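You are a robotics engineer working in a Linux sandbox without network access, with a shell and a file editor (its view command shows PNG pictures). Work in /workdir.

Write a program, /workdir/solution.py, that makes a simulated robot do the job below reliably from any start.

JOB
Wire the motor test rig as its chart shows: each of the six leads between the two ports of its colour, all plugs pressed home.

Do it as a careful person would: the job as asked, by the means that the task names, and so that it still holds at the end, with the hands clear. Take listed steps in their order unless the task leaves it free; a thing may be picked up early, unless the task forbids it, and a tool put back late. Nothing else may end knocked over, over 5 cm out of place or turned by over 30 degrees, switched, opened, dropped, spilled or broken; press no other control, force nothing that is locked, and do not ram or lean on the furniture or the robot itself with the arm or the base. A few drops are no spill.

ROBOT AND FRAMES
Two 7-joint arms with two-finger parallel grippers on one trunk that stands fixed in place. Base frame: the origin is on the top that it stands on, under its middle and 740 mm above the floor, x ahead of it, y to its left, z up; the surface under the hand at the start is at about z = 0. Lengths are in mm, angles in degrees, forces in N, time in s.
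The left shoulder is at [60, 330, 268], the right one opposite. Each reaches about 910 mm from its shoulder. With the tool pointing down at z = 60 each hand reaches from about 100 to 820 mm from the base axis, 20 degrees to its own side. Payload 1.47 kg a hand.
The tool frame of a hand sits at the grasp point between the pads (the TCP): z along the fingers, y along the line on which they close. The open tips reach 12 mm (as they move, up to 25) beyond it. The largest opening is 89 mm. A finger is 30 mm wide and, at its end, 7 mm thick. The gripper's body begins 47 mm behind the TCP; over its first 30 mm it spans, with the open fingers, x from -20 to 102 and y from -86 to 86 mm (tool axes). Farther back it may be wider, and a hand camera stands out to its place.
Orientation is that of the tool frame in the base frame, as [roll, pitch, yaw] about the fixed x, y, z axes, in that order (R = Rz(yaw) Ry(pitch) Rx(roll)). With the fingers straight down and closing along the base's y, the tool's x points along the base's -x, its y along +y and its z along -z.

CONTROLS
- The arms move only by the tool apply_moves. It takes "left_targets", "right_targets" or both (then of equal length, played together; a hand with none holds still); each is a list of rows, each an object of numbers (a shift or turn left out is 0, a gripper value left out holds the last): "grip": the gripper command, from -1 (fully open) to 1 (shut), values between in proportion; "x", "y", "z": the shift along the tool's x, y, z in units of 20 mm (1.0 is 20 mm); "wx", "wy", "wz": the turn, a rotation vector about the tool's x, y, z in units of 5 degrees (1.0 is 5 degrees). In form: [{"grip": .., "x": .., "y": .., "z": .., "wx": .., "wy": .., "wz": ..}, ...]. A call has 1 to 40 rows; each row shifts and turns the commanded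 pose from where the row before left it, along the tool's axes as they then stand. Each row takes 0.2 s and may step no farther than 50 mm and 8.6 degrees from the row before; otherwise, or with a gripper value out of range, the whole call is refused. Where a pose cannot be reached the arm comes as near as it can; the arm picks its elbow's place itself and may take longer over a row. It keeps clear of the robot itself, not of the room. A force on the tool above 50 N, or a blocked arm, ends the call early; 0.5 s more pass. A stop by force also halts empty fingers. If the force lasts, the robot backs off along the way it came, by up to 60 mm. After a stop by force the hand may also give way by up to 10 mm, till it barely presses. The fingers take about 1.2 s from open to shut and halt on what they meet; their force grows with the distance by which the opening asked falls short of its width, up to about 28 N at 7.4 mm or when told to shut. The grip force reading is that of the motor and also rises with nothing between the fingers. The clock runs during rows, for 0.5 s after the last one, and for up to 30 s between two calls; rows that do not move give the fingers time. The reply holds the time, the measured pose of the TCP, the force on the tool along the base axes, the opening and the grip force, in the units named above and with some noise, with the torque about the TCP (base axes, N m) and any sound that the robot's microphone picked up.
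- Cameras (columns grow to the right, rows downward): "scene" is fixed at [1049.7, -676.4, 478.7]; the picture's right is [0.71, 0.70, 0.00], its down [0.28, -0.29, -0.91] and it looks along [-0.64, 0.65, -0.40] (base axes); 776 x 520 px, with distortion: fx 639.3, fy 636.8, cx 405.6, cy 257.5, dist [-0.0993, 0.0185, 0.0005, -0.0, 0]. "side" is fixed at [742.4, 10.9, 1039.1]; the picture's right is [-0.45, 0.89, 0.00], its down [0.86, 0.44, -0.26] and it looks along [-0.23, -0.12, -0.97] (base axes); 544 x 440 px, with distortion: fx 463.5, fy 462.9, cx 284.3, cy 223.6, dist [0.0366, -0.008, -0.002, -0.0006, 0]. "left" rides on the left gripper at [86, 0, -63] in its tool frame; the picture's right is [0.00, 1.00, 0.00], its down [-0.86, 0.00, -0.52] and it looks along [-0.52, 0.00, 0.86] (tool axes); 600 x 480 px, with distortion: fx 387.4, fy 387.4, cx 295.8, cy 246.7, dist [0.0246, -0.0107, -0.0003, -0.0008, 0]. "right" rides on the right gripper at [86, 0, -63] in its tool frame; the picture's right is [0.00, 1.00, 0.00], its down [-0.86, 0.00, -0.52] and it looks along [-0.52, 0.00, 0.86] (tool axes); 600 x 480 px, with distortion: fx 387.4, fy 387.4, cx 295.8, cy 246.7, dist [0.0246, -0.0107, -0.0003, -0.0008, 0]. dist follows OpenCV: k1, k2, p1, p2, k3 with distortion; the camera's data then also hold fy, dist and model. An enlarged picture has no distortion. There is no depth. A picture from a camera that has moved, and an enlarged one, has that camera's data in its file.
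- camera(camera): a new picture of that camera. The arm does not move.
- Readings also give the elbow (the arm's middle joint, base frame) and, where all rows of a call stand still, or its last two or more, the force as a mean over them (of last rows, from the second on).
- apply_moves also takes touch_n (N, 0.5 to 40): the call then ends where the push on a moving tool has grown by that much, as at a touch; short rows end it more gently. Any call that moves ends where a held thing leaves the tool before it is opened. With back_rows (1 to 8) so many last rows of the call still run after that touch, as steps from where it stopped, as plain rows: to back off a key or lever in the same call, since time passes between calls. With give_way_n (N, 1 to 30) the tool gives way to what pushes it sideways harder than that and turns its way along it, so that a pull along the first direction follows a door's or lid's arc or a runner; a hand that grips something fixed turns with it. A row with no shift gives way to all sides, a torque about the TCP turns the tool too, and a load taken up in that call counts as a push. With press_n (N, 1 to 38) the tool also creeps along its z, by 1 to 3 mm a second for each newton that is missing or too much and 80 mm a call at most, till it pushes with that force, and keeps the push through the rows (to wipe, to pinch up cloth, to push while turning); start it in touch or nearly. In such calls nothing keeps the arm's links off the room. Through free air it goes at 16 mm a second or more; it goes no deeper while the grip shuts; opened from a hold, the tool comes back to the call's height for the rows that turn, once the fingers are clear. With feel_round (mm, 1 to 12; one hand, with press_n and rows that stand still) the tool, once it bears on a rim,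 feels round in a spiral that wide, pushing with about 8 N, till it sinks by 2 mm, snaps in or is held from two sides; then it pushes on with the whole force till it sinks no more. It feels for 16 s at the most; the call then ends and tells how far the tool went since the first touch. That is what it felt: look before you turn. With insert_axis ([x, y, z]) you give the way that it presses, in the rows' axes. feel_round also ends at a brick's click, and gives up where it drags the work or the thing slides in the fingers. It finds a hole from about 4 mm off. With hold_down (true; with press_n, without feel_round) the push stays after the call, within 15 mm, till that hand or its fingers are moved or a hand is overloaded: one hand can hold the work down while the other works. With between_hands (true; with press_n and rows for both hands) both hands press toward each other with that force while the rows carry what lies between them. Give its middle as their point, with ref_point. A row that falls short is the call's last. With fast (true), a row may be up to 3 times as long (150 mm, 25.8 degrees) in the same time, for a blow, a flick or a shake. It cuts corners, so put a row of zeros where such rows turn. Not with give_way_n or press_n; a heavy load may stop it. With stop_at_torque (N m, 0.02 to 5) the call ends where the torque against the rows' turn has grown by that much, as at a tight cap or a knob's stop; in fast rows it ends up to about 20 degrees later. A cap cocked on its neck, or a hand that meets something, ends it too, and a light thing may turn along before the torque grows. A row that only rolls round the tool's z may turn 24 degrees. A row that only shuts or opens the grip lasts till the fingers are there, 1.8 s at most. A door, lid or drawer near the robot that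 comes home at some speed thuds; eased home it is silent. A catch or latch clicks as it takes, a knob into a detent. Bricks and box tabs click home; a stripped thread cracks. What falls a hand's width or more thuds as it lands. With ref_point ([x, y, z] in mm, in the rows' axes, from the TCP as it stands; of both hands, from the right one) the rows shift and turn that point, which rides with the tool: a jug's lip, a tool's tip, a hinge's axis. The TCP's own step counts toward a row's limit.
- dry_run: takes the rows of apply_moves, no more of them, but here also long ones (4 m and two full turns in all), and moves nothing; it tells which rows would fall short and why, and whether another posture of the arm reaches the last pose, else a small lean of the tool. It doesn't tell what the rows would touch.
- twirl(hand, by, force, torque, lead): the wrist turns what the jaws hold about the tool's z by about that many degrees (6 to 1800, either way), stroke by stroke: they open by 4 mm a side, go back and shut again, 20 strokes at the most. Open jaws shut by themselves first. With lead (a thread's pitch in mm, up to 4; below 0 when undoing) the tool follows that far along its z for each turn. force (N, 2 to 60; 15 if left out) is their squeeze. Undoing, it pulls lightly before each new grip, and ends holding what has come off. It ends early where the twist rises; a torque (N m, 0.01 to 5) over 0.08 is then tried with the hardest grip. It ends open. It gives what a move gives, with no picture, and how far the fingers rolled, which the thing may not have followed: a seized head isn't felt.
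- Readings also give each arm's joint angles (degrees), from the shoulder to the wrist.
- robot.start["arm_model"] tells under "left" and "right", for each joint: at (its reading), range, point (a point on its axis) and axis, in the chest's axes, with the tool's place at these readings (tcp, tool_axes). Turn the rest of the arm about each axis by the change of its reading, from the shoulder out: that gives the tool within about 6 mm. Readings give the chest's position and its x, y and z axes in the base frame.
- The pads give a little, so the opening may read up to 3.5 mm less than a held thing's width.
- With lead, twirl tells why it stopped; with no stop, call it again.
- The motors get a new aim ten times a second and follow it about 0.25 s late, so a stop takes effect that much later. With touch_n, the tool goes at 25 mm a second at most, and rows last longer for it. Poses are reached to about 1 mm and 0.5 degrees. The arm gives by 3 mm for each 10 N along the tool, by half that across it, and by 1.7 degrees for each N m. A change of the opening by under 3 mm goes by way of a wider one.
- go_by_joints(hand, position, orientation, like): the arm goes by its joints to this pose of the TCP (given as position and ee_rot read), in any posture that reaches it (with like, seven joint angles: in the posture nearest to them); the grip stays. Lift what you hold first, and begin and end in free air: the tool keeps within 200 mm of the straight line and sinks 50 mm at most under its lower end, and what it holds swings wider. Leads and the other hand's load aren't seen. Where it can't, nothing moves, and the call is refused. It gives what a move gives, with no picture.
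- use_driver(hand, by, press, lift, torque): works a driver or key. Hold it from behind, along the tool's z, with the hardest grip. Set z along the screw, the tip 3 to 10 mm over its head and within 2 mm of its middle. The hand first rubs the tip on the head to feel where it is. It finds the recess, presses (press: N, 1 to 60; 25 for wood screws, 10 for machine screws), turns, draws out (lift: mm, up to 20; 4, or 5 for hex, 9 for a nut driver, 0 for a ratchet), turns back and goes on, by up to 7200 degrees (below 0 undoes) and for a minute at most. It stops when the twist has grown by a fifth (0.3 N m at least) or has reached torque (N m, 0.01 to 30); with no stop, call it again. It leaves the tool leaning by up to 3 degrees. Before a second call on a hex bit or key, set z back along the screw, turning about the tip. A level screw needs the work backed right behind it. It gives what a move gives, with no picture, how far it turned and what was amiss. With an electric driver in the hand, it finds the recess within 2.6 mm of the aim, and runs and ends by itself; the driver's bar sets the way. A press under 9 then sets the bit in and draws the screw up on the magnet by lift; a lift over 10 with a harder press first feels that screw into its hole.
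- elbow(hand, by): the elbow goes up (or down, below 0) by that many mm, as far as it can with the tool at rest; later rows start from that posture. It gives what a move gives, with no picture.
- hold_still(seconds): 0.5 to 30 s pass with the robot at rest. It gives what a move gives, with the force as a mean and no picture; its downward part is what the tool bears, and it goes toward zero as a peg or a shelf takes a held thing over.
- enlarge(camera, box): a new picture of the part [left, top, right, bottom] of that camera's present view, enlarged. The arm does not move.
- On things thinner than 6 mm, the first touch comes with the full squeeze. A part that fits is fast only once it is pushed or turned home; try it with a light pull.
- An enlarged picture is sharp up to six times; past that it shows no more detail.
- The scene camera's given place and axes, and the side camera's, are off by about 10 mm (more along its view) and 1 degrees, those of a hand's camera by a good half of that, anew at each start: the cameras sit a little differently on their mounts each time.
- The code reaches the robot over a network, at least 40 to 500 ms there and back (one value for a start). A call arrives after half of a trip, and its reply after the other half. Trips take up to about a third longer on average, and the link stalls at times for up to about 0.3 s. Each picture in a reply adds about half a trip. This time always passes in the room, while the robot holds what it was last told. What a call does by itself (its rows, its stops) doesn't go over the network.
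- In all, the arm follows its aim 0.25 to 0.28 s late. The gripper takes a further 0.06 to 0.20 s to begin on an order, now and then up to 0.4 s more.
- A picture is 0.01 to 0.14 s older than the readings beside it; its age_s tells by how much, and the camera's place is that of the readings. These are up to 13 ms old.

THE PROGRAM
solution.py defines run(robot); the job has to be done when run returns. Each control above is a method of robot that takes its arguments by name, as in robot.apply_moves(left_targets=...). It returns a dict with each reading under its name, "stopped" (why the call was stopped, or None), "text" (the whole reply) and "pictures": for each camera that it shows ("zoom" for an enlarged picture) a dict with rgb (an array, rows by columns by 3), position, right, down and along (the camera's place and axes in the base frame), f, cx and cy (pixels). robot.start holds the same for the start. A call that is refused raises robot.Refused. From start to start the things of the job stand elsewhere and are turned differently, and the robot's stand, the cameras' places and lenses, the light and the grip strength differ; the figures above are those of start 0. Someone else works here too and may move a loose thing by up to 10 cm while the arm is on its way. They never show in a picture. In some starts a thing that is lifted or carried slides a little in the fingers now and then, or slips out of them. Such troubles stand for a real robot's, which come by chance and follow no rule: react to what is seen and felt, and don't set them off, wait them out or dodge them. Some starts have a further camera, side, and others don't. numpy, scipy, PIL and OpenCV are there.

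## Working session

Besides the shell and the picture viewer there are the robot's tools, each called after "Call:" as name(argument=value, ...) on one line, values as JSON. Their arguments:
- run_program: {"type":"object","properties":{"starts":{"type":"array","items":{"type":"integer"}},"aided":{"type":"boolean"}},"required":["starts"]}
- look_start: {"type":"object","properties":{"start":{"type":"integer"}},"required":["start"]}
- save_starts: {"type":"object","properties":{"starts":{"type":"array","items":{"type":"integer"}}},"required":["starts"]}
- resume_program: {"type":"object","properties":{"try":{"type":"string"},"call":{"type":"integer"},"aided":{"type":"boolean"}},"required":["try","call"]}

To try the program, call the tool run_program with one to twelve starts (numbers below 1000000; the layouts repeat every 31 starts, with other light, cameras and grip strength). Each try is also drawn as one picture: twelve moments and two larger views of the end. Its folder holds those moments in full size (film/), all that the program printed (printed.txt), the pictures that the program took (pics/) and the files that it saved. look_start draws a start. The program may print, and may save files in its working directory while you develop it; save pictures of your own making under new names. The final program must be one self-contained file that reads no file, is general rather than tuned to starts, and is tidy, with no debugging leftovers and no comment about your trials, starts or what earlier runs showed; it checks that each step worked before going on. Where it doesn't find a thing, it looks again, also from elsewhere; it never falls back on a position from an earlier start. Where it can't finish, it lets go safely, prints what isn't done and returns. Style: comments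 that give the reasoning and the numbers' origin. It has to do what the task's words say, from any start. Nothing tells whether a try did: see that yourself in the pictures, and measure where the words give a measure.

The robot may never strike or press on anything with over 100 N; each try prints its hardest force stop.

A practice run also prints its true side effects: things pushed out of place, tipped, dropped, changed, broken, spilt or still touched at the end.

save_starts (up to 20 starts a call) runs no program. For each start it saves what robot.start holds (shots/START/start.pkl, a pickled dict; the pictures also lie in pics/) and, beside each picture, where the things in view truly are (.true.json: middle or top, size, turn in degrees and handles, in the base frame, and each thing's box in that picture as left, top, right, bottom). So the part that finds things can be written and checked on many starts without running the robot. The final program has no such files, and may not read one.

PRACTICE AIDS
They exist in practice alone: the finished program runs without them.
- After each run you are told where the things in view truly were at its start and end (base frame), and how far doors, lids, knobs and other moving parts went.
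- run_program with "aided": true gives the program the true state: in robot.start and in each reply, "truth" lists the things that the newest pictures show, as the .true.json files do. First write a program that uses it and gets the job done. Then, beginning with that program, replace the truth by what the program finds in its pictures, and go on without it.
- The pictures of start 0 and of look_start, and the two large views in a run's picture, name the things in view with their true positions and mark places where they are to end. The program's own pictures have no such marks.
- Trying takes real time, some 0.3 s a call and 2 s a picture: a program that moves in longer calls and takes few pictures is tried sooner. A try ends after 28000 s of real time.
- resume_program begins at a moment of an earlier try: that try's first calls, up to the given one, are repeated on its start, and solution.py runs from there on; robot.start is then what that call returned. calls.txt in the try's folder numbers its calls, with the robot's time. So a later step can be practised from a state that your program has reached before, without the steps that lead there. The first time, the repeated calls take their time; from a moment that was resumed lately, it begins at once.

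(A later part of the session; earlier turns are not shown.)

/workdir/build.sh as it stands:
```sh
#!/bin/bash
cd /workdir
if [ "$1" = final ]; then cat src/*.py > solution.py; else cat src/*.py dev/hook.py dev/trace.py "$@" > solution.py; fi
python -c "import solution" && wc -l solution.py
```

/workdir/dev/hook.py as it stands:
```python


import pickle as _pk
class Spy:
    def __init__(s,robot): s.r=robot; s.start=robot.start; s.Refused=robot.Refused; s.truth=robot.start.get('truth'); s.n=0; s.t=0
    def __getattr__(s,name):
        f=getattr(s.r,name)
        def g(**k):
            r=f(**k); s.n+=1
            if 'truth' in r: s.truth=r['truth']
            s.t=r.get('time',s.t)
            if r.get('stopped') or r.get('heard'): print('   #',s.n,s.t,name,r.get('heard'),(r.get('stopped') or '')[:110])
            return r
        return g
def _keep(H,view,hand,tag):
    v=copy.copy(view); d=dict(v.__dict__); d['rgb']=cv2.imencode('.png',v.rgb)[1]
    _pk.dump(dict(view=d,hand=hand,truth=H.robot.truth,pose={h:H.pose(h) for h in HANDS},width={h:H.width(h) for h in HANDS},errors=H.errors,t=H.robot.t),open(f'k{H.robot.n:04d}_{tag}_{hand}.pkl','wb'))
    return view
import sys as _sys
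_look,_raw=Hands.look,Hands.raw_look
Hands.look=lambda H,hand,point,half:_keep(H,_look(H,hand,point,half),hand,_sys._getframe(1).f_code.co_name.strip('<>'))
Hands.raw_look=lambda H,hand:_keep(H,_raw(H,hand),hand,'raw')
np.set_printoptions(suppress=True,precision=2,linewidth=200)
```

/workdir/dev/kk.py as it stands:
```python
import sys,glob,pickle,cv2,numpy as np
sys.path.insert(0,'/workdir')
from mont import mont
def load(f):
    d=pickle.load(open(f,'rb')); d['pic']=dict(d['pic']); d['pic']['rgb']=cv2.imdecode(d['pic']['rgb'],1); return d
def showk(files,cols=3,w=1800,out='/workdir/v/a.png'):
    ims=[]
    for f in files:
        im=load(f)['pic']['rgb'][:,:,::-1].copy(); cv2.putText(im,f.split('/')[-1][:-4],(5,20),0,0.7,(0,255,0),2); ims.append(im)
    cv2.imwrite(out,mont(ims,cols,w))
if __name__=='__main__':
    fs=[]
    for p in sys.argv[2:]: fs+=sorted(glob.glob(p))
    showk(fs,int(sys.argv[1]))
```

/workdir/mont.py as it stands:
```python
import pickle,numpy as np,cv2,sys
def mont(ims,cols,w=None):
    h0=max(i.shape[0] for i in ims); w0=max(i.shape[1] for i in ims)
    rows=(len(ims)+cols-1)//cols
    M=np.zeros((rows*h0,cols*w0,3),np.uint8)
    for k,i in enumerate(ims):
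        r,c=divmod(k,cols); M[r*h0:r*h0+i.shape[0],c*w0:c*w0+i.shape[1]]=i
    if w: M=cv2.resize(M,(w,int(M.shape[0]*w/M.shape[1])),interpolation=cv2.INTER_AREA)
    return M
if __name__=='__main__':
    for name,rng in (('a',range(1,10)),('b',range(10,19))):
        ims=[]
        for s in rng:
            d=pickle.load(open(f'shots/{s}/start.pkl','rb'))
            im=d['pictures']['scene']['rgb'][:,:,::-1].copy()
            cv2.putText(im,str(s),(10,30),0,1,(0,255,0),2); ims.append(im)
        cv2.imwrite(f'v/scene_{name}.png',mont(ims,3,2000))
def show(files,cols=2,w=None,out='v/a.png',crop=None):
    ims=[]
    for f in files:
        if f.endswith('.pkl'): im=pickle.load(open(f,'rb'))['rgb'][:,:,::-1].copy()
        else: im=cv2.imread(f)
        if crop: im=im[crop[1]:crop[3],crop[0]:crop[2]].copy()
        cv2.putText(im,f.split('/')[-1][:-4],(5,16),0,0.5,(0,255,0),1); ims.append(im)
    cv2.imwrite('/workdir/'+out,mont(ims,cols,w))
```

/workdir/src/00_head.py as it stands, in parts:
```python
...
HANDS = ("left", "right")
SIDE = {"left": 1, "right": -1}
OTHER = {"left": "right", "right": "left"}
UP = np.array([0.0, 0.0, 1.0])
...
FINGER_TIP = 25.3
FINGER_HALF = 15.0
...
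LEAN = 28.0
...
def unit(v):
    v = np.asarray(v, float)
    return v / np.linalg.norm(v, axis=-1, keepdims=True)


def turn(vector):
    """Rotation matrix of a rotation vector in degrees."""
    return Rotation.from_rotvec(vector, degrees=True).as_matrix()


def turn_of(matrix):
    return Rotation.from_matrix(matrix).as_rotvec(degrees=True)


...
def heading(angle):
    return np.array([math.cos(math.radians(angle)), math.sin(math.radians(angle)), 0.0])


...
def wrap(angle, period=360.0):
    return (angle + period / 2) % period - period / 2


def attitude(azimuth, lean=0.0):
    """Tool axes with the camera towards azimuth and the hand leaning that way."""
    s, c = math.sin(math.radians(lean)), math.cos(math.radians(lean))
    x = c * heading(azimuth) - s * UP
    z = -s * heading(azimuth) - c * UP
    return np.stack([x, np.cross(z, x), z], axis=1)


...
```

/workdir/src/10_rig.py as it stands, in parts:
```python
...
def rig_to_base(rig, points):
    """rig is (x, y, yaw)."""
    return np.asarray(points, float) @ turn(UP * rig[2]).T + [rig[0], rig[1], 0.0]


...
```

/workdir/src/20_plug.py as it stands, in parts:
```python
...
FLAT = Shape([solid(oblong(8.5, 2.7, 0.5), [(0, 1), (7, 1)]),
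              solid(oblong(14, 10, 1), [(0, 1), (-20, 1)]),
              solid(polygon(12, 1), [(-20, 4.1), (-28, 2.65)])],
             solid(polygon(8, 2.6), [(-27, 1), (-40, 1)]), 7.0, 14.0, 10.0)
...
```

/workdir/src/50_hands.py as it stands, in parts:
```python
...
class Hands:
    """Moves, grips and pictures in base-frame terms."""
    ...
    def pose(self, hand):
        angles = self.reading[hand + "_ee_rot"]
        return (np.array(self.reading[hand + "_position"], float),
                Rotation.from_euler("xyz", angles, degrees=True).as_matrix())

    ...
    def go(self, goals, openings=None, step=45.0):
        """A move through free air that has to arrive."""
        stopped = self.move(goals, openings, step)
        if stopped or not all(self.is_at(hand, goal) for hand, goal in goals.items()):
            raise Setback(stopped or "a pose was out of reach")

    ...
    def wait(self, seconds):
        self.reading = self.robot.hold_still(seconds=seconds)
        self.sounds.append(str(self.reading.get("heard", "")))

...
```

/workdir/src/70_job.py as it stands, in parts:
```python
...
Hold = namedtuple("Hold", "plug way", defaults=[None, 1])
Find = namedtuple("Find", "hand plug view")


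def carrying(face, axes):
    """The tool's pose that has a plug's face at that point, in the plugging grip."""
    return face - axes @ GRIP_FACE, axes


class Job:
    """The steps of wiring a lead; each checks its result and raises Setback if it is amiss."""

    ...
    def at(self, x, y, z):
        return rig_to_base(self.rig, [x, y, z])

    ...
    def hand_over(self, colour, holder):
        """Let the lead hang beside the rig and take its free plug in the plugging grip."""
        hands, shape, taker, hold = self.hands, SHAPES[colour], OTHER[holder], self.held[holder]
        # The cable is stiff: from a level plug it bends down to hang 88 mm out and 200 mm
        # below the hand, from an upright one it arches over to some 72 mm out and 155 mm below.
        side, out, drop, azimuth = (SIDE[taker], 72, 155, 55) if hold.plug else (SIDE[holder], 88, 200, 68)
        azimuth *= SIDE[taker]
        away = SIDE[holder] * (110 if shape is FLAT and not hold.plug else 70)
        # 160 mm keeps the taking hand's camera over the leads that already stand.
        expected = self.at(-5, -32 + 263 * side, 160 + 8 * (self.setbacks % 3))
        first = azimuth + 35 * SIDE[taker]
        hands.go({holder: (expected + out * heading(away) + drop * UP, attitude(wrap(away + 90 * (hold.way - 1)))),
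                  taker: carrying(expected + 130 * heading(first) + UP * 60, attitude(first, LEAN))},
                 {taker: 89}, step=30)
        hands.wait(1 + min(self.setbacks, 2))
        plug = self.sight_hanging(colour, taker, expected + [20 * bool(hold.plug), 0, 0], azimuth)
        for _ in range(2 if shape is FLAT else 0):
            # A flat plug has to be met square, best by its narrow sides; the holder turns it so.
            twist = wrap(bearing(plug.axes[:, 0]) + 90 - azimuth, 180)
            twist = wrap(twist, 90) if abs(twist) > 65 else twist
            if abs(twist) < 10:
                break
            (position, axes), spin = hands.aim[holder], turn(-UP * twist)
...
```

```bash
cd /workdir; cat > dev/ik.py <<'EOF'
exec(open('/workdir/dev/env.py').read())
_M=pickle.load(open('/workdir/shots/0/start.pkl','rb'))['arm_model']
def fk(hand,q):
    m=_M[hand]; R=np.eye(3); t=np.zeros(3); pts=[]
    for j in range(7):
        p=np.array(m['point'][j]); a=unit(m['axis'][j]); Rj=turn(a*(q[j]-m['at'][j]))
        pts.append(R@p+t+[0,0,268]); t=t+R@(p-Rj@p); R=R@Rj
    return R@np.array(m['tcp'])+t+[0,0,268],R@np.array(m['tool_axes']).T,pts
def ik(hand,p,R,q0=(20,-10,0,105,0,85,30)):
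    lo,hi=np.array(_M[hand]['range']).T
    def f(q):
        a,b,pts=fk(hand,q); return np.r_[a-p,3*turn_of(b.T@R),0.01*(q[2]),0.003*(q[3]-100)]
    best=None
    for j7 in (30,-60,120):
        q=np.array(q0,float); q[6]=j7
        s=least_squares(f,q,bounds=(lo+4,hi-4))
        if best is None or s.cost<best.cost: best=s
        if s.cost<0.5: break
    return best.x,np.linalg.norm(best.fun[:6]),fk(hand,best.x)[2][3]
EOF
cat > dev/t_ik.py <<'EOF'
exec(open('/workdir/dev/ik.py').read())
GRIP_PIN = np.array([math.sin(math.radians(LEAN)), 0, math.cos(math.radians(LEAN))])
GRIP_FACE = np.array([8, 0, FINGER_TIP]) + GRIP_PIN * ((FINGER_HALF - 8) * GRIP_PIN[0] + 3.5)
def show(n,h,p,R):
    q,e,el=ik(h,p,R); print(f'{n:30s}',h,p.round(0),q.round(0),round(e,1),el.round(0))
for rig in ((398,-21.5,0),(448,-21.5,0),(448,29,0)):
  print(rig)
  for taker in HANDS:
    holder=OTHER[taker]
    for off in (263,235):
        ex=rig_to_base(rig,[-5,-32+off*SIDE[holder],160]); R=attitude(68*SIDE[taker],LEAN)
        show(f'first take {off}',taker,ex+[0,-20*SIDE[taker],-15]-R@GRIP_FACE,R)
        for z,lean in ((160,0),(100,0),(100,12)):
            ex=rig_to_base(rig,[-5,-32+off*SIDE[taker],z]); away=70*SIDE[holder]
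            show(f'second hold {off} {z} {lean}',holder,ex+72*heading(away)+155*UP,attitude(away,lean))
EOF
python dev/t_ik.py
```

```text
(398, -21.5, 0)
first take 263                 left [ 395. -332.  178.] [ 57.  47.   0.  63.  27.  56. 113.] 0.0 [195. 119. 428.]
second hold 263 160 0          right [418. 142. 315.] [ 53.  24.   0.  71.  -0.  85. 123.] 0.0 [ 162. -196.  514.]
second hold 263 100 0          right [418. 142. 255.] [ 53.  24.   0.  81.  -0.  75. 123.] 0.0 [ 160. -198.  516.]
second hold 263 100 12         right [418. 142. 255.] [ 49.  18.   0.  91.  12.  65. 115.] 0.0 [ 153. -223.  530.]
first take 235                 left [ 395. -304.  178.] [ 56.  41.   0.  73.  29.  53. 109.] 0.0 [189. 137. 454.]
second hold 235 160 0          right [418. 114. 315.] [ 51.  19.   0.  78.  -0.  83. 121.] 0.0 [ 151. -217.  528.]
second hold 235 100 0          right [418. 114. 255.] [ 51.  19.   0.  88.  -0.  73. 121.] 0.0 [ 150. -218.  529.]
second hold 235 100 12         right [418. 114. 255.] [ 47.  14.   0.  97.  12.  64. 113.] 0.0 [ 143. -240.  540.]
first take 263                 right [395. 225. 178.] [ 52.  28.   0.  94.  33.  48. 100.] 0.0 [ 171. -185.  503.]
second hold 263 160 0          left [ 418. -249.  315.] [ 58.  54.   0.  23.  -0. 100. 128.] 13.0 [200. 103. 399.]
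second hold 263 100 0          left [ 418. -249.  255.] [ 58.  56.   0.  28.  -0.  96. 128.] 0.0 [203.  99. 389.]
second hold 263 100 12         left [ 418. -249.  255.] [ 55.  39.   0.  60.  10.  74. 123.] 0.0 [188. 146. 464.]
first take 235                 right [395. 197. 178.] [ 51.  24.   0. 100.  34.  47.  98.] 0.0 [ 165. -202.  515.]
second hold 235 160 0          left [ 418. -221.  315.] [ 57.  53.   0.  23.  -0. 104. 127.] 1.2 [205. 107. 403.]
second hold 235 100 0          left [ 418. -221.  255.] [ 57.  41.   0.  53.  -0.  85. 127.] 0.0 [187. 134. 453.]
second hold 235 100 12         left [ 418. -221.  255.] [ 54.  32.   0.  70.  11.  71. 121.] 0.0 [179. 168. 488.]
(448, -21.5, 0)
first take 263                 left [ 445. -332.  178.] [ 53.  58.   0.  44.  26.  65. 113.] 0.0 [224. 108. 379.]
second hold 263 160 0          right [468. 142. 315.] [ 49.  33.   0.  56.  -0.  90. 119.] 0.0 [ 194. -175.  484.]
second hold 263 100 0          right [468. 142. 255.] [ 49.  31.   0.  70.  -0.  79. 119.] 0.0 [ 189. -181.  492.]
second hold 263 100 12         right [468. 142. 255.] [ 45.  26.   0.  80.  12.  69. 112.] 0.0 [ 182. -206.  510.]
first take 235                 left [ 445. -304.  178.] [ 52.  49.   0.  59.  28.  60. 109.] 0.0 [217. 127. 420.]
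second hold 235 160 0          right [468. 114. 315.] [ 47.  27.   0.  66.  -0.  87. 117.] 0.0 [ 182. -197.  505.]
second hold 235 100 0          right [468. 114. 255.] [ 47.  26.   0.  78.  -0.  76. 117.] 0.0 [ 179. -201.  508.]
second hold 235 100 12         right [468. 114. 255.] [ 43.  21.   0.  86.  12.  68. 109.] 0.0 [ 173. -223.  522.]
first take 263                 right [445. 225. 178.] [48. 34.  0. 84. 32. 53. 99.] 0.0 [ 198. -174.  481.]
second hold 263 160 0          left [ 468. -249.  315.] [ 55.  55.   0.  23.  -0.  95. 125.] 26.8 [215. 110. 394.]
second hold 263 100 0          left [ 468. -249.  255.] [ 55.  60.   0.  23.  -0.  94. 125.] 13.9 [221. 102. 371.]
second hold 263 100 12         left [ 468. -249.  255.] [ 51.  52.   0.  38.  10.  84. 121.] 0.0 [224. 125. 408.]
first take 235                 right [445. 197. 178.] [47. 30.  0. 90. 33. 52. 96.] 0.0 [ 191. -190.  496.]
second hold 235 160 0          left [ 468. -221.  315.] [ 53.  54.   0.  23.  -0.  99. 123.] 15.4 [219. 115. 398.]
second hold 235 100 0          left [ 468. -221.  255.] [ 53.  59.   0.  23.  -0.  98. 124.] 2.1 [225. 107. 375.]
second hold 235 100 12         left [ 468. -221.  255.] [ 50.  42.   0.  55.  11.  77. 118.] 0.0 [210. 151. 453.]
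(448, 29, 0)
first take 263                 left [ 445. -282.  178.] [ 51.  44.   0.  68.  29.  57. 106.] 0.0 [211. 141. 442.]
second hold 263 160 0          right [468. 192. 315.] [ 52.  53.   0.  23.  -0. 103. 122.] 4.1 [ 224. -120.  402.]
second hold 263 100 0          right [468. 192. 255.] [ 52.  44.   0.  50.  -0.  87. 122.] 0.0 [ 208. -140.  444.]
second hold 263 100 12         right [468. 192. 255.] [ 48.  35.   0.  66.  11.  74. 116.] 0.0 [ 200. -173.  479.]
first take 235                 left [ 445. -254.  178.] [ 50.  39.   0.  76.  30.  55. 102.] 0.0 [205. 158. 463.]
second hold 235 160 0          right [468. 164. 315.] [ 50.  40.   0.  45.  -0.  95. 120.] 0.0 [ 206. -153.  458.]
second hold 235 100 0          right [468. 164. 255.] [ 50.  36.   0.  62.  -0.  82. 120.] 0.0 [ 197. -164.  474.]
second hold 235 100 12         right [468. 164. 255.] [ 47.  29.   0.  75.  11.  71. 114.] 0.0 [ 190. -192.  497.]
first take 263                 right [445. 276. 178.] [ 51.  43.   0.  70.  29.  57. 105.] 0.0 [ 210. -145.  447.]
second hold 263 160 0          left [ 468. -198.  315.] [ 52.  53.   0.  23.  -0. 102. 122.] 6.4 [223. 119. 401.]
second hold 263 100 0          left [ 468. -198.  255.] [ 52.  46.   0.  46.  -0.  88. 122.] 0.0 [211. 135. 434.]
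second hold 263 100 12         left [ 468. -198.  255.] [ 49.  36.   0.  64.  11.  74. 116.] 0.0 [202. 168. 474.]
first take 235                 right [445. 248. 178.] [ 50.  38.   0.  78.  31.  55. 102.] 0.0 [ 203. -161.  467.]
second hold 235 160 0          left [ 468. -170.  315.] [ 51.  43.   0.  41.  -0.  96. 121.] 0.0 [210. 146. 448.]
second hold 235 100 0          left [ 468. -170.  255.] [ 51.  37.   0.  60.  -0.  83. 121.] 0.0 [199. 159. 469.]
second hold 235 100 12         left [ 468. -170.  255.] [ 47.  31.   0.  73.  11.  71. 114.] 0.0 [192. 188. 494.]
```

View /workdir/runs/010_start15/film.png

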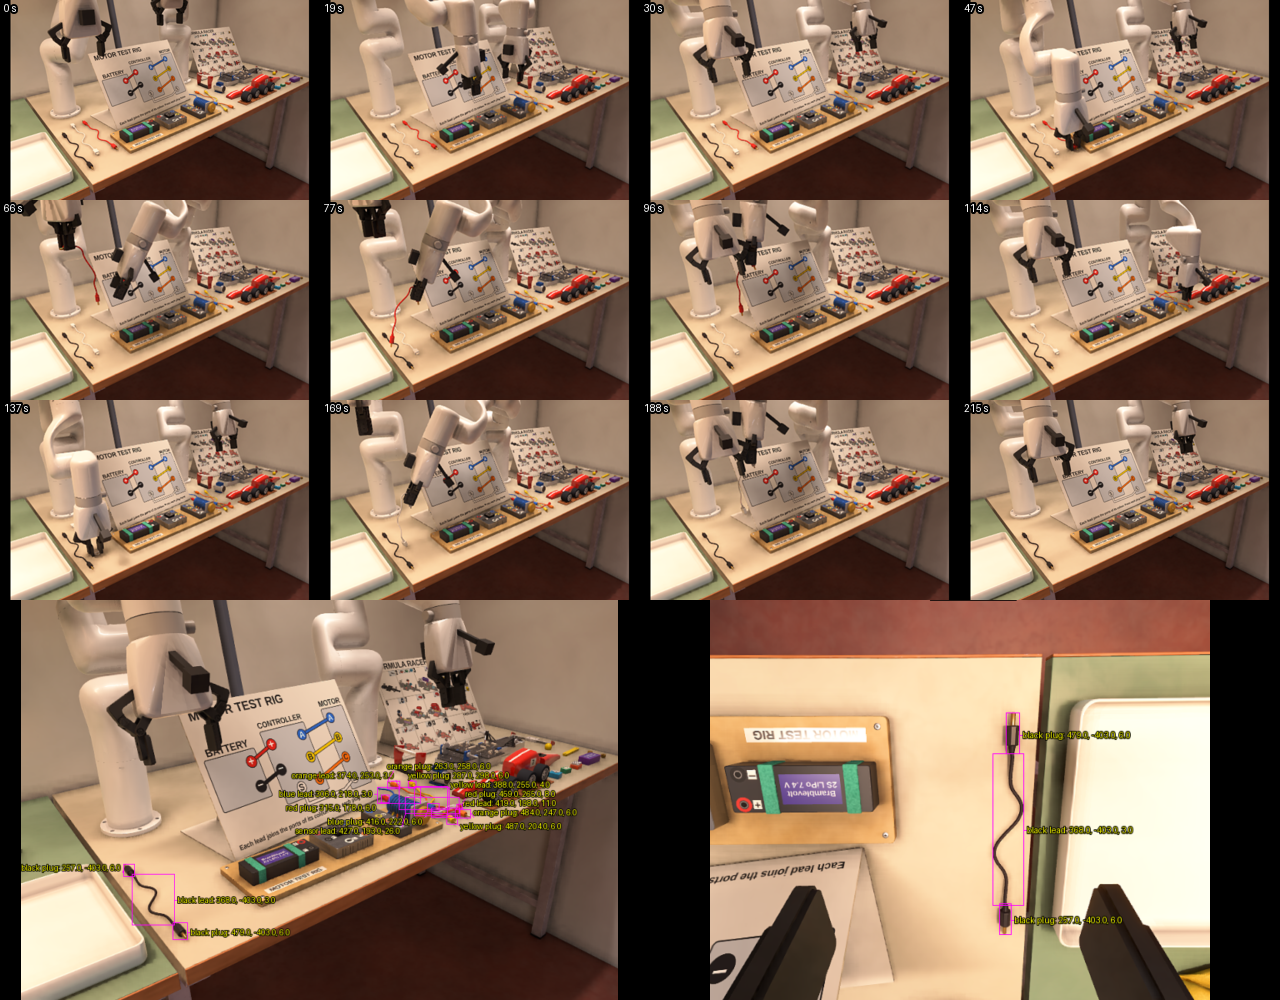

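```bash
cd /workdir; python - <<'EOF'
import json,glob,numpy as np,collections
out=collections.defaultdict(list)
for s in range(31):
    seen={}
    for f in glob.glob(f'shots/{s}/pics/*.true.json'):
        d=json.load(open(f))
        L=d if isinstance(d,list) else d.get('things',d)
        for t in L: seen[(t['name'],tuple(np.round(t.get('centre',t.get('top',[0,0,0])))))]=t
    if s==0:
        for k,t in seen.items(): print({a:b for a,b in t.items() if a!='box'})
EOF
```

```text
{'name': 'red lead', 'centre': [353.0, -346.0, 4.0], 'corners': [[439.0, -311.0, 6.0], [439.0, -311.0, 6.0], [267.0, -379.0, 6.0], [267.0, -379.0, 6.0]], 'top_z': 6.0}
{'name': 'red plug', 'centre': [457.0, -305.0, 6.0], 'size': [12.0, 12.0, 41.0], 'yaw': -70.0, 'tilt': 90, 'foot_top_z': [0.0, 13.0]}
{'name': 'red plug', 'centre': [250.0, -385.0, 6.0], 'size': [12.0, 12.0, 41.0], 'yaw': 110.0, 'tilt': 90, 'foot_top_z': [0.0, 12.0]}
{'name': 'black lead', 'centre': [418.0, -403.0, 3.0], 'corners': [[510.0, -403.0, 6.0], [326.0, -403.0, 6.0], [326.0, -403.0, 6.0], [510.0, -403.0, 6.0]], 'top_z': 6.0}
{'name': 'black plug', 'centre': [528.0, -403.0, 6.0], 'size': [12.0, 12.0, 41.0], 'yaw': -90.0, 'tilt': 90, 'foot_top_z': [0.0, 12.0]}
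{'name': 'black plug', 'centre': [307.0, -403.0, 6.0], 'size': [12.0, 12.0, 41.0], 'yaw': 90.0, 'tilt': 90, 'foot_top_z': [0.0, 12.0]}
{'name': 'blue lead', 'centre': [329.0, 216.0, 8.0], 'corners': [[421.0, 205.0, 6.0], [238.0, 225.0, 6.0], [238.0, 225.0, 6.0], [421.0, 205.0, 6.0]], 'top_z': 15.0}
{'name': 'blue plug', 'centre': [440.0, 203.0, 6.0], 'size': [12.0, 12.0, 41.0], 'yaw': -96.0, 'tilt': 90, 'foot_top_z': [0.0, 12.0]}
{'name': 'blue plug', 'centre': [220.0, 227.0, 6.0], 'size': [12.0, 12.0, 41.0], 'yaw': 84.0, 'tilt': 90, 'foot_top_z': [0.0, 12.0]}
{'name': 'yellow lead', 'centre': [456.0, 290.0, 3.0], 'corners': [[548.0, 284.0, 6.0], [364.0, 296.0, 6.0], [364.0, 296.0, 6.0], [548.0, 284.0, 6.0]], 'top_z': 6.0}
{'name': 'yellow plug', 'centre': [566.0, 283.0, 6.0], 'size': [12.0, 12.0, 41.0], 'yaw': -94.0, 'tilt': 90, 'foot_top_z': [0.0, 12.0]}
{'name': 'yellow plug', 'centre': [346.0, 297.0, 6.0], 'size': [12.0, 12.0, 41.0], 'yaw': 86.0, 'tilt': 90, 'foot_top_z': [0.0, 12.0]}
{'name': 'orange lead', 'centre': [420.0, 230.0, 3.0], 'corners': [[512.0, 230.0, 6.0], [328.0, 230.0, 6.0], [328.0, 230.0, 6.0], [512.0, 230.0, 6.0]], 'top_z': 6.0}
{'name': 'orange plug', 'centre': [531.0, 229.0, 6.0], 'size': [12.0, 12.0, 41.0], 'yaw': -90.0, 'tilt': 90, 'foot_top_z': [0.0, 12.0]}
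{'name': 'orange plug', 'centre': [310.0, 230.0, 6.0], 'size': [12.0, 12.0, 41.0], 'yaw': 90.0, 'tilt': 90, 'foot_top_z': [0.0, 12.0]}
{'name': 'sensor lead', 'centre': [366.0, -350.0, 3.0], 'corners': [[456.0, -370.0, 5.0], [277.0, -331.0, 5.0], [277.0, -331.0, 5.0], [456.0, -370.0, 5.0]], 'top_z': 5.0}
```

View /workdir/start0/pics/000_side.png

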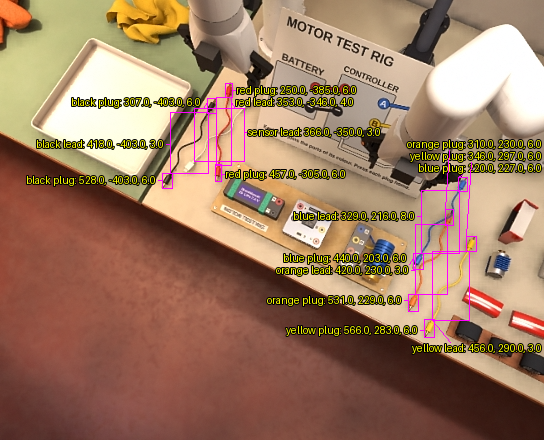

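```bash
cd /workdir; python - <<'EOF'
s=open('src/70_job.py').read()
old=s[s.index("        # The cable is stiff: from a level plug"):s.index("        hands.wait(1 + min(self.setbacks, 2))")]
new='''        hang = HANG_FROM_UPRIGHT if hold.plug else HANG_FROM_LEVEL
        azimuth = hang.azimuth * SIDE[taker]
        away = SIDE[holder] * (110 if shape is FLAT and not hold.plug else 70)
        expected = self.at(-5, -32 + hang.side * SIDE[holder], hang.height + 8 * (self.setbacks % 3))
        first = azimuth + 35 * SIDE[taker]
        hands.go({holder: (expected + hang.out * heading(away) + hang.drop * UP,
                           attitude(wrap(away + 90 * (hold.way - 1)), hang.lean)),
                  taker: carrying(expected + 130 * heading(first) + UP * 60, attitude(first, LEAN))},
                 {taker: 89}, step=30)
'''
s=s.replace(old,new)
s=s.replace('''Find = namedtuple("Find", "hand plug view")
''','''Find = namedtuple("Find", "hand plug view")

# Where a free plug is taken: side is from the rig's middle towards the holder, just past the
# board, and the height keeps the taker's camera over the standing leads or the bench's clutter.
# The cable is stiff, so the plug hangs that far out from and below the holding hand.
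# The holder leans where that is needed to reach across; the taker comes from azimuth.
Hang = namedtuple("Hang", "side height out drop lean azimuth")
HANG_FROM_LEVEL = Hang(250, 160, 88, 200, 0, 68)
HANG_FROM_UPRIGHT = Hang(-235, 120, 70, 140, 15, 55)
''')
open('src/70_job.py','w').write(s)
t=open('dev/trace.py').read()
t+='''
_go=Hands.go
def _g(H,goals,*a,**k):
    try: _go(H,goals,*a,**k)
    except Setback:
        for h,g in goals.items(): print('   GO FAIL',h,g[0].round(0),'off',(H.pose(h)[0]-g[0]).round(1),turn_of(H.pose(h)[1].T@g[1]).round(1),H.reading[h+'_joint angles'])
        raise
Hands.go=_g
'''
open('dev/trace.py','w').write(t)
EOF
echo 'MAX_SETBACKS=4' > dev/few.py; ./build.sh dev/few.py
```

```text
1252 solution.py
```

Call:
run_program(starts=[15,0,2], aided=true)

```text
start 15: the program ran to its end; ended at 863 s after 485 calls; force stops 0; side effects: none; picture: runs/011_start15/film.png
truly, at the start (base frame, mm): red lead middle [325.0, -304.0, 3.0]; red plug middle [435.0, -299.0, 6.0], turned -88.0 degrees; red plug middle [215.0, -308.0, 6.0], turned 92.0 degrees; black lead middle [368.0, -403.0, 3.0]; black plug middle [479.0, -403.0, 6.0], turned -90.0 degrees; black plug middle [257.0, -403.0, 6.0], turned 90.0 degrees; blue lead middle [306.0, 218.0, 3.0]; blue plug middle [416.0, 222.0, 6.0], turned -88.0 degrees; blue plug middle [196.0, 214.0, 6.0], turned 92.0 degrees; yellow lead middle [388.0, 255.0, 4.0]; yellow plug middle [487.0, 204.0, 6.0], turned -115.0 degrees; yellow plug middle [287.0, 298.0, 6.0], turned 65.0 degrees; orange lead middle [374.0, 253.0, 3.0]; orange plug middle [484.0, 247.0, 6.0], turned -93.0 degrees; orange plug middle [263.0, 258.0, 6.0], turned 87.0 degrees; sensor lead middle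 [315.0, -355.0, 3.0]
truly, at the end (base frame, mm): red lead middle [410.0, -105.0, 70.0]; red plug middle [413.0, -137.0, 45.0], turned -153.0 degrees; red plug middle [400.0, -89.0, 42.0], turned 14.0 degrees; black lead middle [411.0, -272.0, 31.0]; black plug middle [478.0, -312.0, 9.0], turned -41.0 degrees; black plug middle [374.0, -319.0, 9.0], turned 102.0 degrees; blue lead middle [306.0, 217.0, 3.0]; blue plug middle [417.0, 221.0, 6.0], turned -88.0 degrees; blue plug middle [196.0, 214.0, 6.0], turned 92.0 degrees; yellow lead middle [420.0, 25.0, 99.0]; yellow plug middle [414.0, 57.0, 40.0], turned 12.0 degrees; yellow plug middle [428.0, -21.0, 42.0], turned 160.0 degrees; orange lead middle [455.0, 25.0, 99.0]; orange plug middle [442.0, 57.0, 40.0], turned -4.0 degrees; orange plug middle [458.0, -21.0, 42.0], turned 162.0 degrees; sensor lead middle [361.0, -332.0, 47.0]
[ 1.   -0.01 -0.  ] w89 s0.91)] 
   # 377 660.5 apply_moves None stopped in row 14 (left hand): the force on the tool changed by as much as was asked; the commanded pose now l
   378 land left -5.811723917015911 -> None (array([480.1, 246.1,   0. ]), 18.8)
   379 close_on left  -> True 11.6
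>> 381 667.5 hand_over orange left elb 551 542
   387 sight_hanging orange right [390.7 196.5 160. ] -68 -> P([388.4 197.5 153.8] pin[-0.05 -0.04 -1.  ] w-22 s0.82) 
   393 close_on right  -> True 12.8
>> 393 689.2 drop_end left elb 544 492
>> 395 691.8 hand_over orange right elb 551 492
   401 sight_hanging orange left [410.9 181.5 120. ] 55 -> P([433.3 182.4  99.9] pin[ 0.01 -0.08 -1.  ] w-10 s0.84) 
   406 close_on left  -> True 13.2
>> 406 708.8 plug_in orange right elb 555 525
   410 measure orange right -> P([454.3 -19.2  62.1] pin[-0.01  0.02 -1.  ] w-153 s0.73) inhand [-2.5  0.3  1.8] [-0.02 -0.01  0.01]
>> 413 718.6 press_home orange right elb 522 502
   # 414 723.3 apply_moves snap stopped in row 10 (right hand): it sank and bears again, or is held from two sides; the commanded pose is now 
   SEATED orange right [ 0.7 -0.3  0.4] [0.7, -0.7, -6.5]
>> 417 727.4 plug_in orange left elb 522 539
   420 measure orange left -> P([438.8  56.6  62.2] pin[ 0.    0.01 -1.  ] w-48 s0.72) inhand [-1.  -0.8 -0. ] [ 0.01 -0.   -0.  ]
>> 424 734.6 press_home orange left elb 527 517
   # 425 739.0 apply_moves snap stopped in row 10 (left hand): it sank and bears again, or is held from two sides; the commanded pose is now t
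   SEATED orange left [0.3 0.1 0.4] [0.1, 0.2, -6.5]
>> 428 743.2 pick white elb 559 517
   433 spot left white 30 275 140 [6] -> [] 
   435 spot right white 30 -325 140 [6] -> [rightP([ 432.3 -359.     1.9] pin[ 1.   -0.02 -0.07] w89 s0.87)] 
   # 441 762.8 apply_moves None stopped in row 14 (right hand): the force on the tool changed by as much as was asked; the commanded pose now 
   442 land right -7.339658635158907 -> None (array([ 423.4, -358.5,    0. ]), 20.5)
   443 close_on right  -> True 13.9
>> 445 770.1 hand_over white right elb 532 494
white lead: the hanging plug was not seen
>> 453 787.0 hand_over white right elb 429 519
white lead: the hanging plug was not seen
>> 461 801.5 hand_over white right elb 435 522
white lead: the hanging plug was not seen
>> 469 817.1 hand_over white right elb 435 521
white lead: the hanging plug was not seen
>> 477 832.2 put_down white elb 436 517
seated: 6
lowest elbows {'left': 425.6, 'right': 455.9} time 862.3

start 0: the program ran to its end; ended at 874 s after 453 calls; force stops 0; side effects: none; picture: runs/011_start0/film.png
truly, at the start (base frame, mm): red lead middle [353.0, -346.0, 4.0]; red plug middle [457.0, -305.0, 6.0], turned -70.0 degrees; red plug middle [250.0, -385.0, 6.0], turned 110.0 degrees; black lead middle [418.0, -403.0, 3.0]; black plug middle [528.0, -403.0, 6.0], turned -90.0 degrees; black plug middle [307.0, -403.0, 6.0], turned 90.0 degrees; blue lead middle [329.0, 216.0, 8.0]; blue plug middle [440.0, 203.0, 6.0], turned -96.0 degrees; blue plug middle [220.0, 227.0, 6.0], turned 84.0 degrees; yellow lead middle [456.0, 290.0, 3.0]; yellow plug middle [566.0, 283.0, 6.0], turned -94.0 degrees; yellow plug middle [346.0, 297.0, 6.0], turned 86.0 degrees; orange lead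 middle [420.0, 230.0, 3.0]; orange plug middle [531.0, 229.0, 6.0], turned -90.0 degrees; orange plug middle [310.0, 230.0, 6.0], turned 90.0 degrees; sensor lead middle [366.0, -350.0, 3.0]
truly, at the end (base frame, mm): red lead middle [466.0, -104.0, 89.0]; red plug middle [463.0, -137.0, 45.0], turned -163.0 degrees; red plug middle [450.0, -89.0, 42.0], turned 14.0 degrees; black lead middle [494.0, -116.0, 103.0]; black plug middle [493.0, -137.0, 45.0], turned -175.0 degrees; black plug middle [482.0, -89.0, 42.0], turned 15.0 degrees; blue lead middle [590.0, 262.0, 10.0]; blue plug middle [593.0, 180.0, 6.0], turned -59.0 degrees; blue plug middle [511.0, 290.0, 7.0], turned 36.0 degrees; yellow lead middle [475.0, 25.0, 99.0]; yellow plug middle [464.0, 57.0, 40.0], turned 8.0 degrees; yellow plug middle [478.0, -21.0, 42.0], turned 163.0 degrees; orange lead middle [506.0, 26.0, 98.0]; orange plug middle [492.0, 57.0, 40.0], turned 16.0 degrees; orange plug middle [508.0, -21.0, 42.0], turned 166.0 degrees; sensor lead middle [487.0, 242.0, 46.0]
4 176. ] -68 -> P([445.7 205.3 165.9] pin[-0.04 -0.03 -1.  ] w23 s0.81) 
   337 close_on right  -> True 12.3
>> 337 625.5 drop_end left elb 564 468
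   # 338 627.0 apply_moves thud 
>> 339 628.3 hand_over orange right elb 565 468
   345 sight_hanging orange left [462.6 181.4 136. ] 55 -> P([481.  182.1 116.1] pin[ 0.04 -0.03 -1.  ] w-5 s0.84) 
   350 close_on left  -> True 13.2
>> 350 648.5 plug_in orange right elb 547 503
   354 measure orange right -> P([508.8 -19.8  64.5] pin[-0.01  0.01 -1.  ] w-149 s0.78) inhand [-0.2 -0.1  0.9] [-0.01  0.    0.01]
>> 356 657.8 press_home orange right elb 501 483
   # 357 661.9 apply_moves snap stopped in row 10 (right hand): it sank and bears again, or is held from two sides; the commanded pose is now 
   SEATED orange right [ 0.5 -0.3  0.2] [0.5, -0.4, -8.6]
>> 360 666.3 plug_in orange left elb 501 521
   363 measure orange left -> P([491.1  57.6  61.4] pin[ 0.  0. -1.] w-31 s0.74) inhand [ 0.9 -0.4  0.5] [ 0.  0. -0.]
>> 367 674.4 press_home orange left elb 513 490
   # 368 692.8 apply_moves snap stopped in row 10 (left hand): it sank and bears again, or is held from two sides; the commanded pose is now t
   SEATED orange left [-0.5  0.1 -0.4] [0.1, 0.2, -6.7]
>> 371 697.1 pick white elb 544 490
   376 spot left white 30 275 140 [6] -> [] 
   378 spot right white 30 -325 140 [6] -> [rightP([ 480.3 -375.9   -3.4] pin[ 0.98 -0.21  0.  ] w78 s0.89)] 
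   # 385 719.8 apply_moves None stopped in row 14 (right hand): the force on the tool changed by as much as was asked; the commanded pose now 
   386 land right -7.33928518547975 -> None (array([ 472.9, -372.1,    0. ]), 21.3)
   387 close_on right  -> True 14.0
>> 389 727.2 hand_over white right elb 560 532
   395 sight_hanging white left [ 443.7 -303.6  160. ] 68 -> P([ 429.1 -327.3  143.9] pin[ 0.01 -0.01 -1.  ] w160 s0.71) 
   401 close_on left  -> True 14.3
>> 401 751.2 drop_end right elb 402 547
>> 403 754.0 hand_over white left elb 402 543
white lead: the hanging plug was not seen
>> 412 771.4 hand_over white left elb 413 523
   418 sight_hanging white right [ 463.7 -288.6  128. ] -55 -> P([ 456.9 -262.3   92.3] pin[-0.01  0.29 -0.96] w-6 s0.72) 
white lead: the hanging plug was not seen
>> 427 802.9 hand_over white left elb 495 515
white lead: the hanging plug was not seen
>> 436 822.3 hand_over white left elb 417 519
white lead: the hanging plug was not seen
>> 445 841.9 put_down white elb 420 523
seated: 8
lowest elbows {'left': 399.7, 'right': 444.4} time 873.1

start 2: the program ran to its end; ended at 666 s after 421 calls; force stops 0; side effects: none; picture: runs/011_start2/film.png
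truly, at the start (base frame, mm): red lead middle [402.0, -259.0, 3.0]; red plug middle [512.0, -276.0, 6.0], turned -99.0 degrees; red plug middle [293.0, -242.0, 6.0], turned 81.0 degrees; black lead middle [277.0, -334.0, 3.0]; black plug middle [386.0, -353.0, 6.0], turned -100.0 degrees; black plug middle [168.0, -315.0, 6.0], turned 80.0 degrees; blue lead middle [335.0, 266.0, 3.0]; blue plug middle [445.0, 270.0, 6.0], turned -88.0 degrees; blue plug middle [224.0, 263.0, 6.0], turned 92.0 degrees; yellow lead middle [388.0, 348.0, 3.0]; yellow plug middle [498.0, 349.0, 6.0], turned -90.0 degrees; yellow plug middle [277.0, 347.0, 6.0], turned 90.0 degrees; orange lead middle [335.0, 306.0, 3.0]; orange plug middle [446.0, 308.0, 6.0], turned -89.0 degrees; orange plug middle [225.0, 303.0, 6.0], turned 91.0 degrees; sensor lead middle [296.0, -286.0, 3.0]
truly, at the end (base frame, mm): red lead middle [412.0, -53.0, 94.0]; red plug middle [413.0, -87.0, 45.0], turned -166.0 degrees; red plug middle [400.0, -39.0, 42.0], turned 15.0 degrees; black lead middle [446.0, -67.0, 101.0]; black plug middle [443.0, -87.0, 45.0], turned -147.0 degrees; black plug middle [432.0, -39.0, 42.0], turned 15.0 degrees; blue lead middle [398.0, 76.0, 99.0]; blue plug middle [386.0, 107.0, 40.0], turned 17.0 degrees; blue plug middle [398.0, 29.0, 42.0], turned 164.0 degrees; yellow lead middle [426.0, 75.0, 99.0]; yellow plug middle [414.0, 107.0, 40.0], turned 10.0 degrees; yellow plug middle [428.0, 29.0, 42.0], turned 164.0 degrees; orange lead middle [456.0, 75.0, 99.0]; orange plug middle [442.0, 107.0, 40.0], turned 7.0 degrees; orange plug middle [458.0, 29.0, 42.0], turned 163.0 degrees; sensor lead middle [441.0, 293.0, 44.0]
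.4, 305.5,   0. ]), 19.3)
   297 close_on left  -> True 12.0
>> 299 459.3 hand_over orange left elb 542 532
   305 sight_hanging orange right [393.8 246.4 160. ] -68 -> P([391.7 245.3 154.5] pin[-0.05 -0.04 -1.  ] w-19 s0.84) 
   310 close_on right  -> True 12.1
>> 310 478.4 drop_end left elb 540 446
>> 312 480.7 hand_over orange right elb 549 446
   318 sight_hanging orange left [413.8 231.4 120. ] 55 -> P([432.3 235.  104.9] pin[ 0.02 -0.07 -1.  ] w2 s0.87) 
   323 close_on left  -> True 12.5
>> 323 496.1 plug_in orange right elb 556 477
   327 measure orange right -> P([458.5  28.5  65.7] pin[ 0.    0.01 -1.  ] w-151 s0.74) inhand [ 0.4 -0.2  0.3] [-0.01 -0.01  0.  ]
>> 331 505.4 press_home orange right elb 526 471
   # 332 510.0 apply_moves snap stopped in row 10 (right hand): it sank and bears again, or is held from two sides; the commanded pose is now 
   SEATED orange right [-0.1 -0.4  0.6] [0.5, -0.6, -6.4]
>> 335 513.5 plug_in orange left elb 526 514
   338 measure orange left -> P([442.8 107.6  63.1] pin[ 0.  0. -1.] w-33 s0.66) inhand [-0.7  0.6  0.6] [ 0. -0. -0.]
>> 340 517.9 press_home orange left elb 533 491
   # 341 521.8 apply_moves snap stopped in row 10 (left hand): it sank and bears again, or is held from two sides; the commanded pose is now t
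   SEATED orange left [-0.3 -0.   0.1] [0.8, 0.4, -8.7]
>> 344 525.9 pick white elb 560 491
   350 spot left white 30 275 140 [6] -> [] 
   352 spot right white 30 -325 140 [6] -> [rightP([ 409.5 -306.7   -7. ] pin[ 0.98 -0.18 -0.05] w79 s0.85)] 
   # 358 543.9 apply_moves None stopped in row 14 (right hand): the force on the tool changed by as much as was asked; the commanded pose now 
   359 land right -7.7576143493710505 -> None (array([ 402.3, -304.9,    0.7]), 20.9)
   360 close_on right  -> True 13.9
>> 362 550.4 hand_over white right elb 528 520
   368 sight_hanging white left [ 393.8 -253.6  160. ] 68 -> P([ 379.7 -278.1  144.4] pin[ 0.02  0.02 -1.  ] w161 s0.72) 
   375 close_on left  -> True 14.0
>> 375 571.8 drop_end right elb 437 470
>> 377 574.1 hand_over white left elb 437 484
white lead: the hanging plug was not seen
>> 386 588.2 hand_over white left elb 478 559
white lead: the hanging plug was not seen
>> 395 603.7 hand_over white left elb 481 559
white lead: the hanging plug was not seen
>> 404 619.9 hand_over white left elb 480 555
white lead: the hanging plug was not seen
>> 413 636.7 put_down white elb 481 546
seated: 10
lowest elbows {'left': 436.8, 'right': 444.8} time 666.2
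```

```bash
cd /workdir; for s in 15; do grep -v "spot\|land\|force on the tool changed\|it sank and" runs/011_start$s/printed.txt | cut -c1-190 | head -130; done
```

```text
RIG [397.39 -21.45   0.43] {'left': array([ 3.29,  1.03, -3.23,  0.28, -0.11,  0.92,  0.81]), 'right': array([ 0.3 , -5.68, -1.86,  0.62,  0.14,  0.07, -0.01])}
>> 14 23.7 pick red elb 538 544
red lead: the plug is no longer where it was seen
>> 25 45.5 pick red elb 563 538
red lead: the plug is no longer where it was seen
>> 36 64.3 pick red elb 561 542
   54 close_on right  -> True 12.6
>> 56 95.5 hand_over red right elb 546 550
   GO FAIL left [ 377. -226.  209.] off [4.8 1.5 4. ] [0.2 0.1 0.4] [34.2, 19.2, 26.1, 107.8, 1.6, 28.3, 159.3]
red lead: a pose was out of reach
>> 61 110.1 hand_over red right elb 531 558
   67 sight_hanging red left [ 394.5 -303.5  160. ] 68 -> P([ 389.5 -301.6  156.1] pin[-0.01  0.08 -1.  ] w17 s0.92) 
   71 close_on left  -> True 12.0
>> 71 127.0 drop_end right elb 434 558
>> 73 129.6 hand_over red left elb 434 564
   79 sight_hanging red right [ 414.4 -288.5  120. ] -55 -> P([ 437.6 -288.2  108.9] pin[-0.01  0.04 -1.  ] w3 s0.85) 
   84 close_on right  -> True 13.4
>> 84 148.5 plug_in red left elb 484 555
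   88 measure red left -> P([399.7 -89.9  63.3] pin[ 0.01  0.02 -1.  ] w-27 s0.77) inhand [ 0.9 -0.8  0.3] [ 0.02  0.   -0.01]
>> 92 158.7 press_home red left elb 509 556
   SEATED red left [-0.4  0.4  0.7] [0.2, 0.3, -6.4]
>> 96 167.6 plug_in red right elb 552 556
   99 measure red right -> P([ 412.3 -136.4   67.2] pin[ 0.01  0.   -1.  ] w-171 s0.74) inhand [0.3 0.5 0.5] [ 0.01 -0.01 -0.  ]
>> 103 175.1 press_home red right elb 531 552
   SEATED red right [-0.1 -0.1 -1.4] [0.4, -0.6, -7.4]
>> 107 197.4 pick blue elb 531 562
   119 close_on left  -> False 0.0
blue lead: the fingers did not close on the plug
>> 122 224.4 pick blue elb 561 545
   134 close_on left  -> False 0.0
blue lead: the fingers did not close on the plug
>> 137 249.1 pick blue elb 559 545
blue lead: the plug is no longer where it was seen
>> 156 277.4 pick blue elb 562 544
blue lead: the plug is no longer where it was seen
>> 175 304.1 put_down blue elb 559 544
>> 177 307.0 pick black elb 559 544
   194 close_on right  -> True 12.0
>> 196 332.8 hand_over black right elb 539 558
   202 sight_hanging black left [ 394.5 -303.5  160. ] 68 -> P([ 389.  -306.4  152.3] pin[-0.01  0.06 -1.  ] w20 s0.91) 
   207 close_on left  -> True 12.4
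>> 207 353.4 drop_end right elb 430 560
>> 209 356.0 hand_over black left elb 430 563
   215 sight_hanging black right [ 414.4 -288.5  120. ] -55 -> P([ 442.2 -285.4  104.1] pin[-0.02  0.04 -1.  ] w-20 s0.86) 
   222 close_on right  -> True 13.3
>> 222 375.2 plug_in black left elb 478 549
   226 measure black left -> P([430.9 -87.9  63.7] pin[ 0.01  0.01 -1.  ] w-27 s0.73) inhand [-0.3 -1.  -0. ] [ 0.01  0.   -0.01]
>> 229 384.6 press_home black left elb 484 551
   SEATED black left [-0.8  0.8  1. ] [0.4, 0.1, -8.6]
>> 233 397.9 plug_in black right elb 535 551
   236 measure black right -> P([ 441.1 -135.4   65.9] pin[ 0.    0.01 -1.  ] w-165 s0.75) inhand [-0.2  0.5  0.8] [-0.01 -0.01  0.  ]
>> 240 405.2 press_home black right elb 501 543
   243 measure black right -> P([ 440.1 -124.4   49.2] pin[-0.4   0.9  -0.15] w-153 s0.52) inhand [-14.9  -2.9  -2.9] [-1.29 -0.09 -0.31]
black lead: the plug did not snap home
>> 246 423.6 plug_in black right elb 514 551
   249 measure black right -> P([ 439.6 -124.    87.5] pin[-0.29  0.85  0.44] w-161 s0.52) inhand [-21.7  -3.3 -11.4] [-1.46 -0.14 -0.85]
>> 249 425.0 drop_end right elb 501 551
black lead: the plug has slid too far in the fingers
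>> 254 436.7 unplug black left elb 512 563
   # 255 441.5 apply_moves thud 
   260 close_on left  -> True 12.3
   # 261 453.4 apply_moves pop 
>> 262 457.4 hand_over black left elb 540 543
   268 sight_hanging black right [ 414.4 -288.5  136. ] -55 -> P([ 413.4 -268.3  107.8] pin[ 0.06  0.33 -0.94] w41 s0.52) 
   274 close_on right  -> True 12.7
>> 274 481.0 plug_in black left elb 478 555
   278 measure black left -> P([431.6 -88.4  65.4] pin[ 0.02  0.02 -1.  ] w-26 s0.69) inhand [-1.7 -1.1 -1. ] [ 0.02  0.01 -0.01]
>> 282 491.4 press_home black left elb 474 547
   285 measure black left -> P([431.3 -82.6  41. ] pin[ 0.08  0.72 -0.69] w-18 s0.46) inhand [ 1.9 -3.8 -6.4] [ 0.46 -0.26 -0.61]
black lead: the plug did not snap home
>> 287 499.1 plug_in black left elb 485 547
   291 measure black left -> P([431.1 -89.3  65.5] pin[ 0.01  0.02 -1.  ] w-30 s0.74) inhand [-0.9 -0.9 -1.7] [ 0.02 -0.   -0.01]
>> 295 509.2 press_home black left elb 478 548
   298 measure black left -> P([431.3 -82.4  42. ] pin[ 0.12  0.77 -0.62] w-17 s0.47) inhand [ 1.7 -3.8 -7.7] [ 0.48 -0.25 -0.7 ]
black lead: the plug did not snap home
>> 300 517.5 put_down black elb 490 548
>> 307 546.1 pick yellow elb 529 567
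   317 close_on left  -> True 11.9
>> 319 566.6 hand_over yellow left elb 558 543
   325 sight_hanging yellow right [390.7 196.5 160. ] -68 -> P([383.3 199.1 155.4] pin[-0.1  -0.02 -1.  ] w19 s0.87) 
   331 close_on right  -> True 12.1
>> 331 588.1 drop_end left elb 541 499
>> 333 590.9 hand_over yellow right elb 550 499
   339 sight_hanging yellow left [410.9 181.5 120. ] 55 -> P([431.  180.7 104.7] pin[-0.01 -0.09 -1.  ] w3 s0.85) 
   345 close_on left  -> True 12.8
>> 345 608.9 plug_in yellow right elb 556 537
   349 measure yellow right -> P([427.  -20.   65.6] pin[-0.    0.02 -1.  ] w-152 s0.73) inhand [-0.1  0.9  1. ] [-0.02 -0.01  0.01]
>> 353 619.3 press_home yellow right elb 536 533
   SEATED yellow right [-0.2  0.4 -0.7] [0.3, -0.4, -8.5]
>> 357 627.7 plug_in yellow left elb 536 559
   360 measure yellow left -> P([411.5  56.2  61.6] pin[ 0.01  0.01 -1.  ] w8 s0.75) inhand [ 0.3 -0.9 -0.2] [ 0.01 -0.   -0.01]
>> 364 635.2 press_home yellow left elb 536 543
   SEATED yellow left [0.5 0.5 0.2] [0.4, 0.5, -6.4]
>> 368 644.3 pick orange elb 561 543
   379 close_on left  -> True 11.6
>> 381 667.5 hand_over orange left elb 551 542
   387 sight_hanging orange right [390.7 196.5 160. ] -68 -> P([388.4 197.5 153.8] pin[-0.05 -0.04 -1.  ] w-22 s0.82) 
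   393 close_on right  -> True 12.8
>> 393 689.2 drop_end left elb 544 492
>> 395 691.8 hand_over orange right elb 551 492
   401 sight_hanging orange left [410.9 181.5 120. ] 55 -> P([433.3 182.4  99.9] pin[ 0.01 -0.08 -1.  ] w-10 s0.84) 
   406 close_on left  -> True 13.2
>> 406 708.8 plug_in orange right elb 555 525
   410 measure orange right -> P([454.3 -19.2  62.1] pin[-0.01  0.02 -1.  ] w-153 s0.73) inhand [-2.5  0.3  1.8] [-0.02 -0.01  0.01]
>> 413 718.6 press_home orange right elb 522 502
   SEATED orange right [ 0.7 -0.3  0.4] [0.7, -0.7, -6.5]
>> 417 727.4 plug_in orange left elb 522 539
   420 measure orange left -> P([438.8  56.6  62.2] pin[ 0.    0.01 -1.  ] w-48 s0.72) inhand [-1.  -0.8 -0. ] [ 0.01 -0.   -0.  ]
>> 424 734.6 press_home orange left elb 527 517
   SEATED orange left [0.3 0.1 0.4] [0.1, 0.2, -6.5]
>> 428 743.2 pick white elb 559 517
   443 close_on right  -> True 13.9
>> 445 770.1 hand_over white right elb 532 494
white lead: the hanging plug was not seen
>> 453 787.0 hand_over white right elb 429 519
white lead: the hanging plug was not seen
>> 461 801.5 hand_over white right elb 435 522
white lead: the hanging plug was not seen
>> 469 817.1 hand_over white right elb 435 521
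white lead: the hanging plug was not seen
>> 477 832.2 put_down white elb 436 517
seated: 6
lowest elbows {'left': 425.6, 'right': 455.9} time 862.3
```

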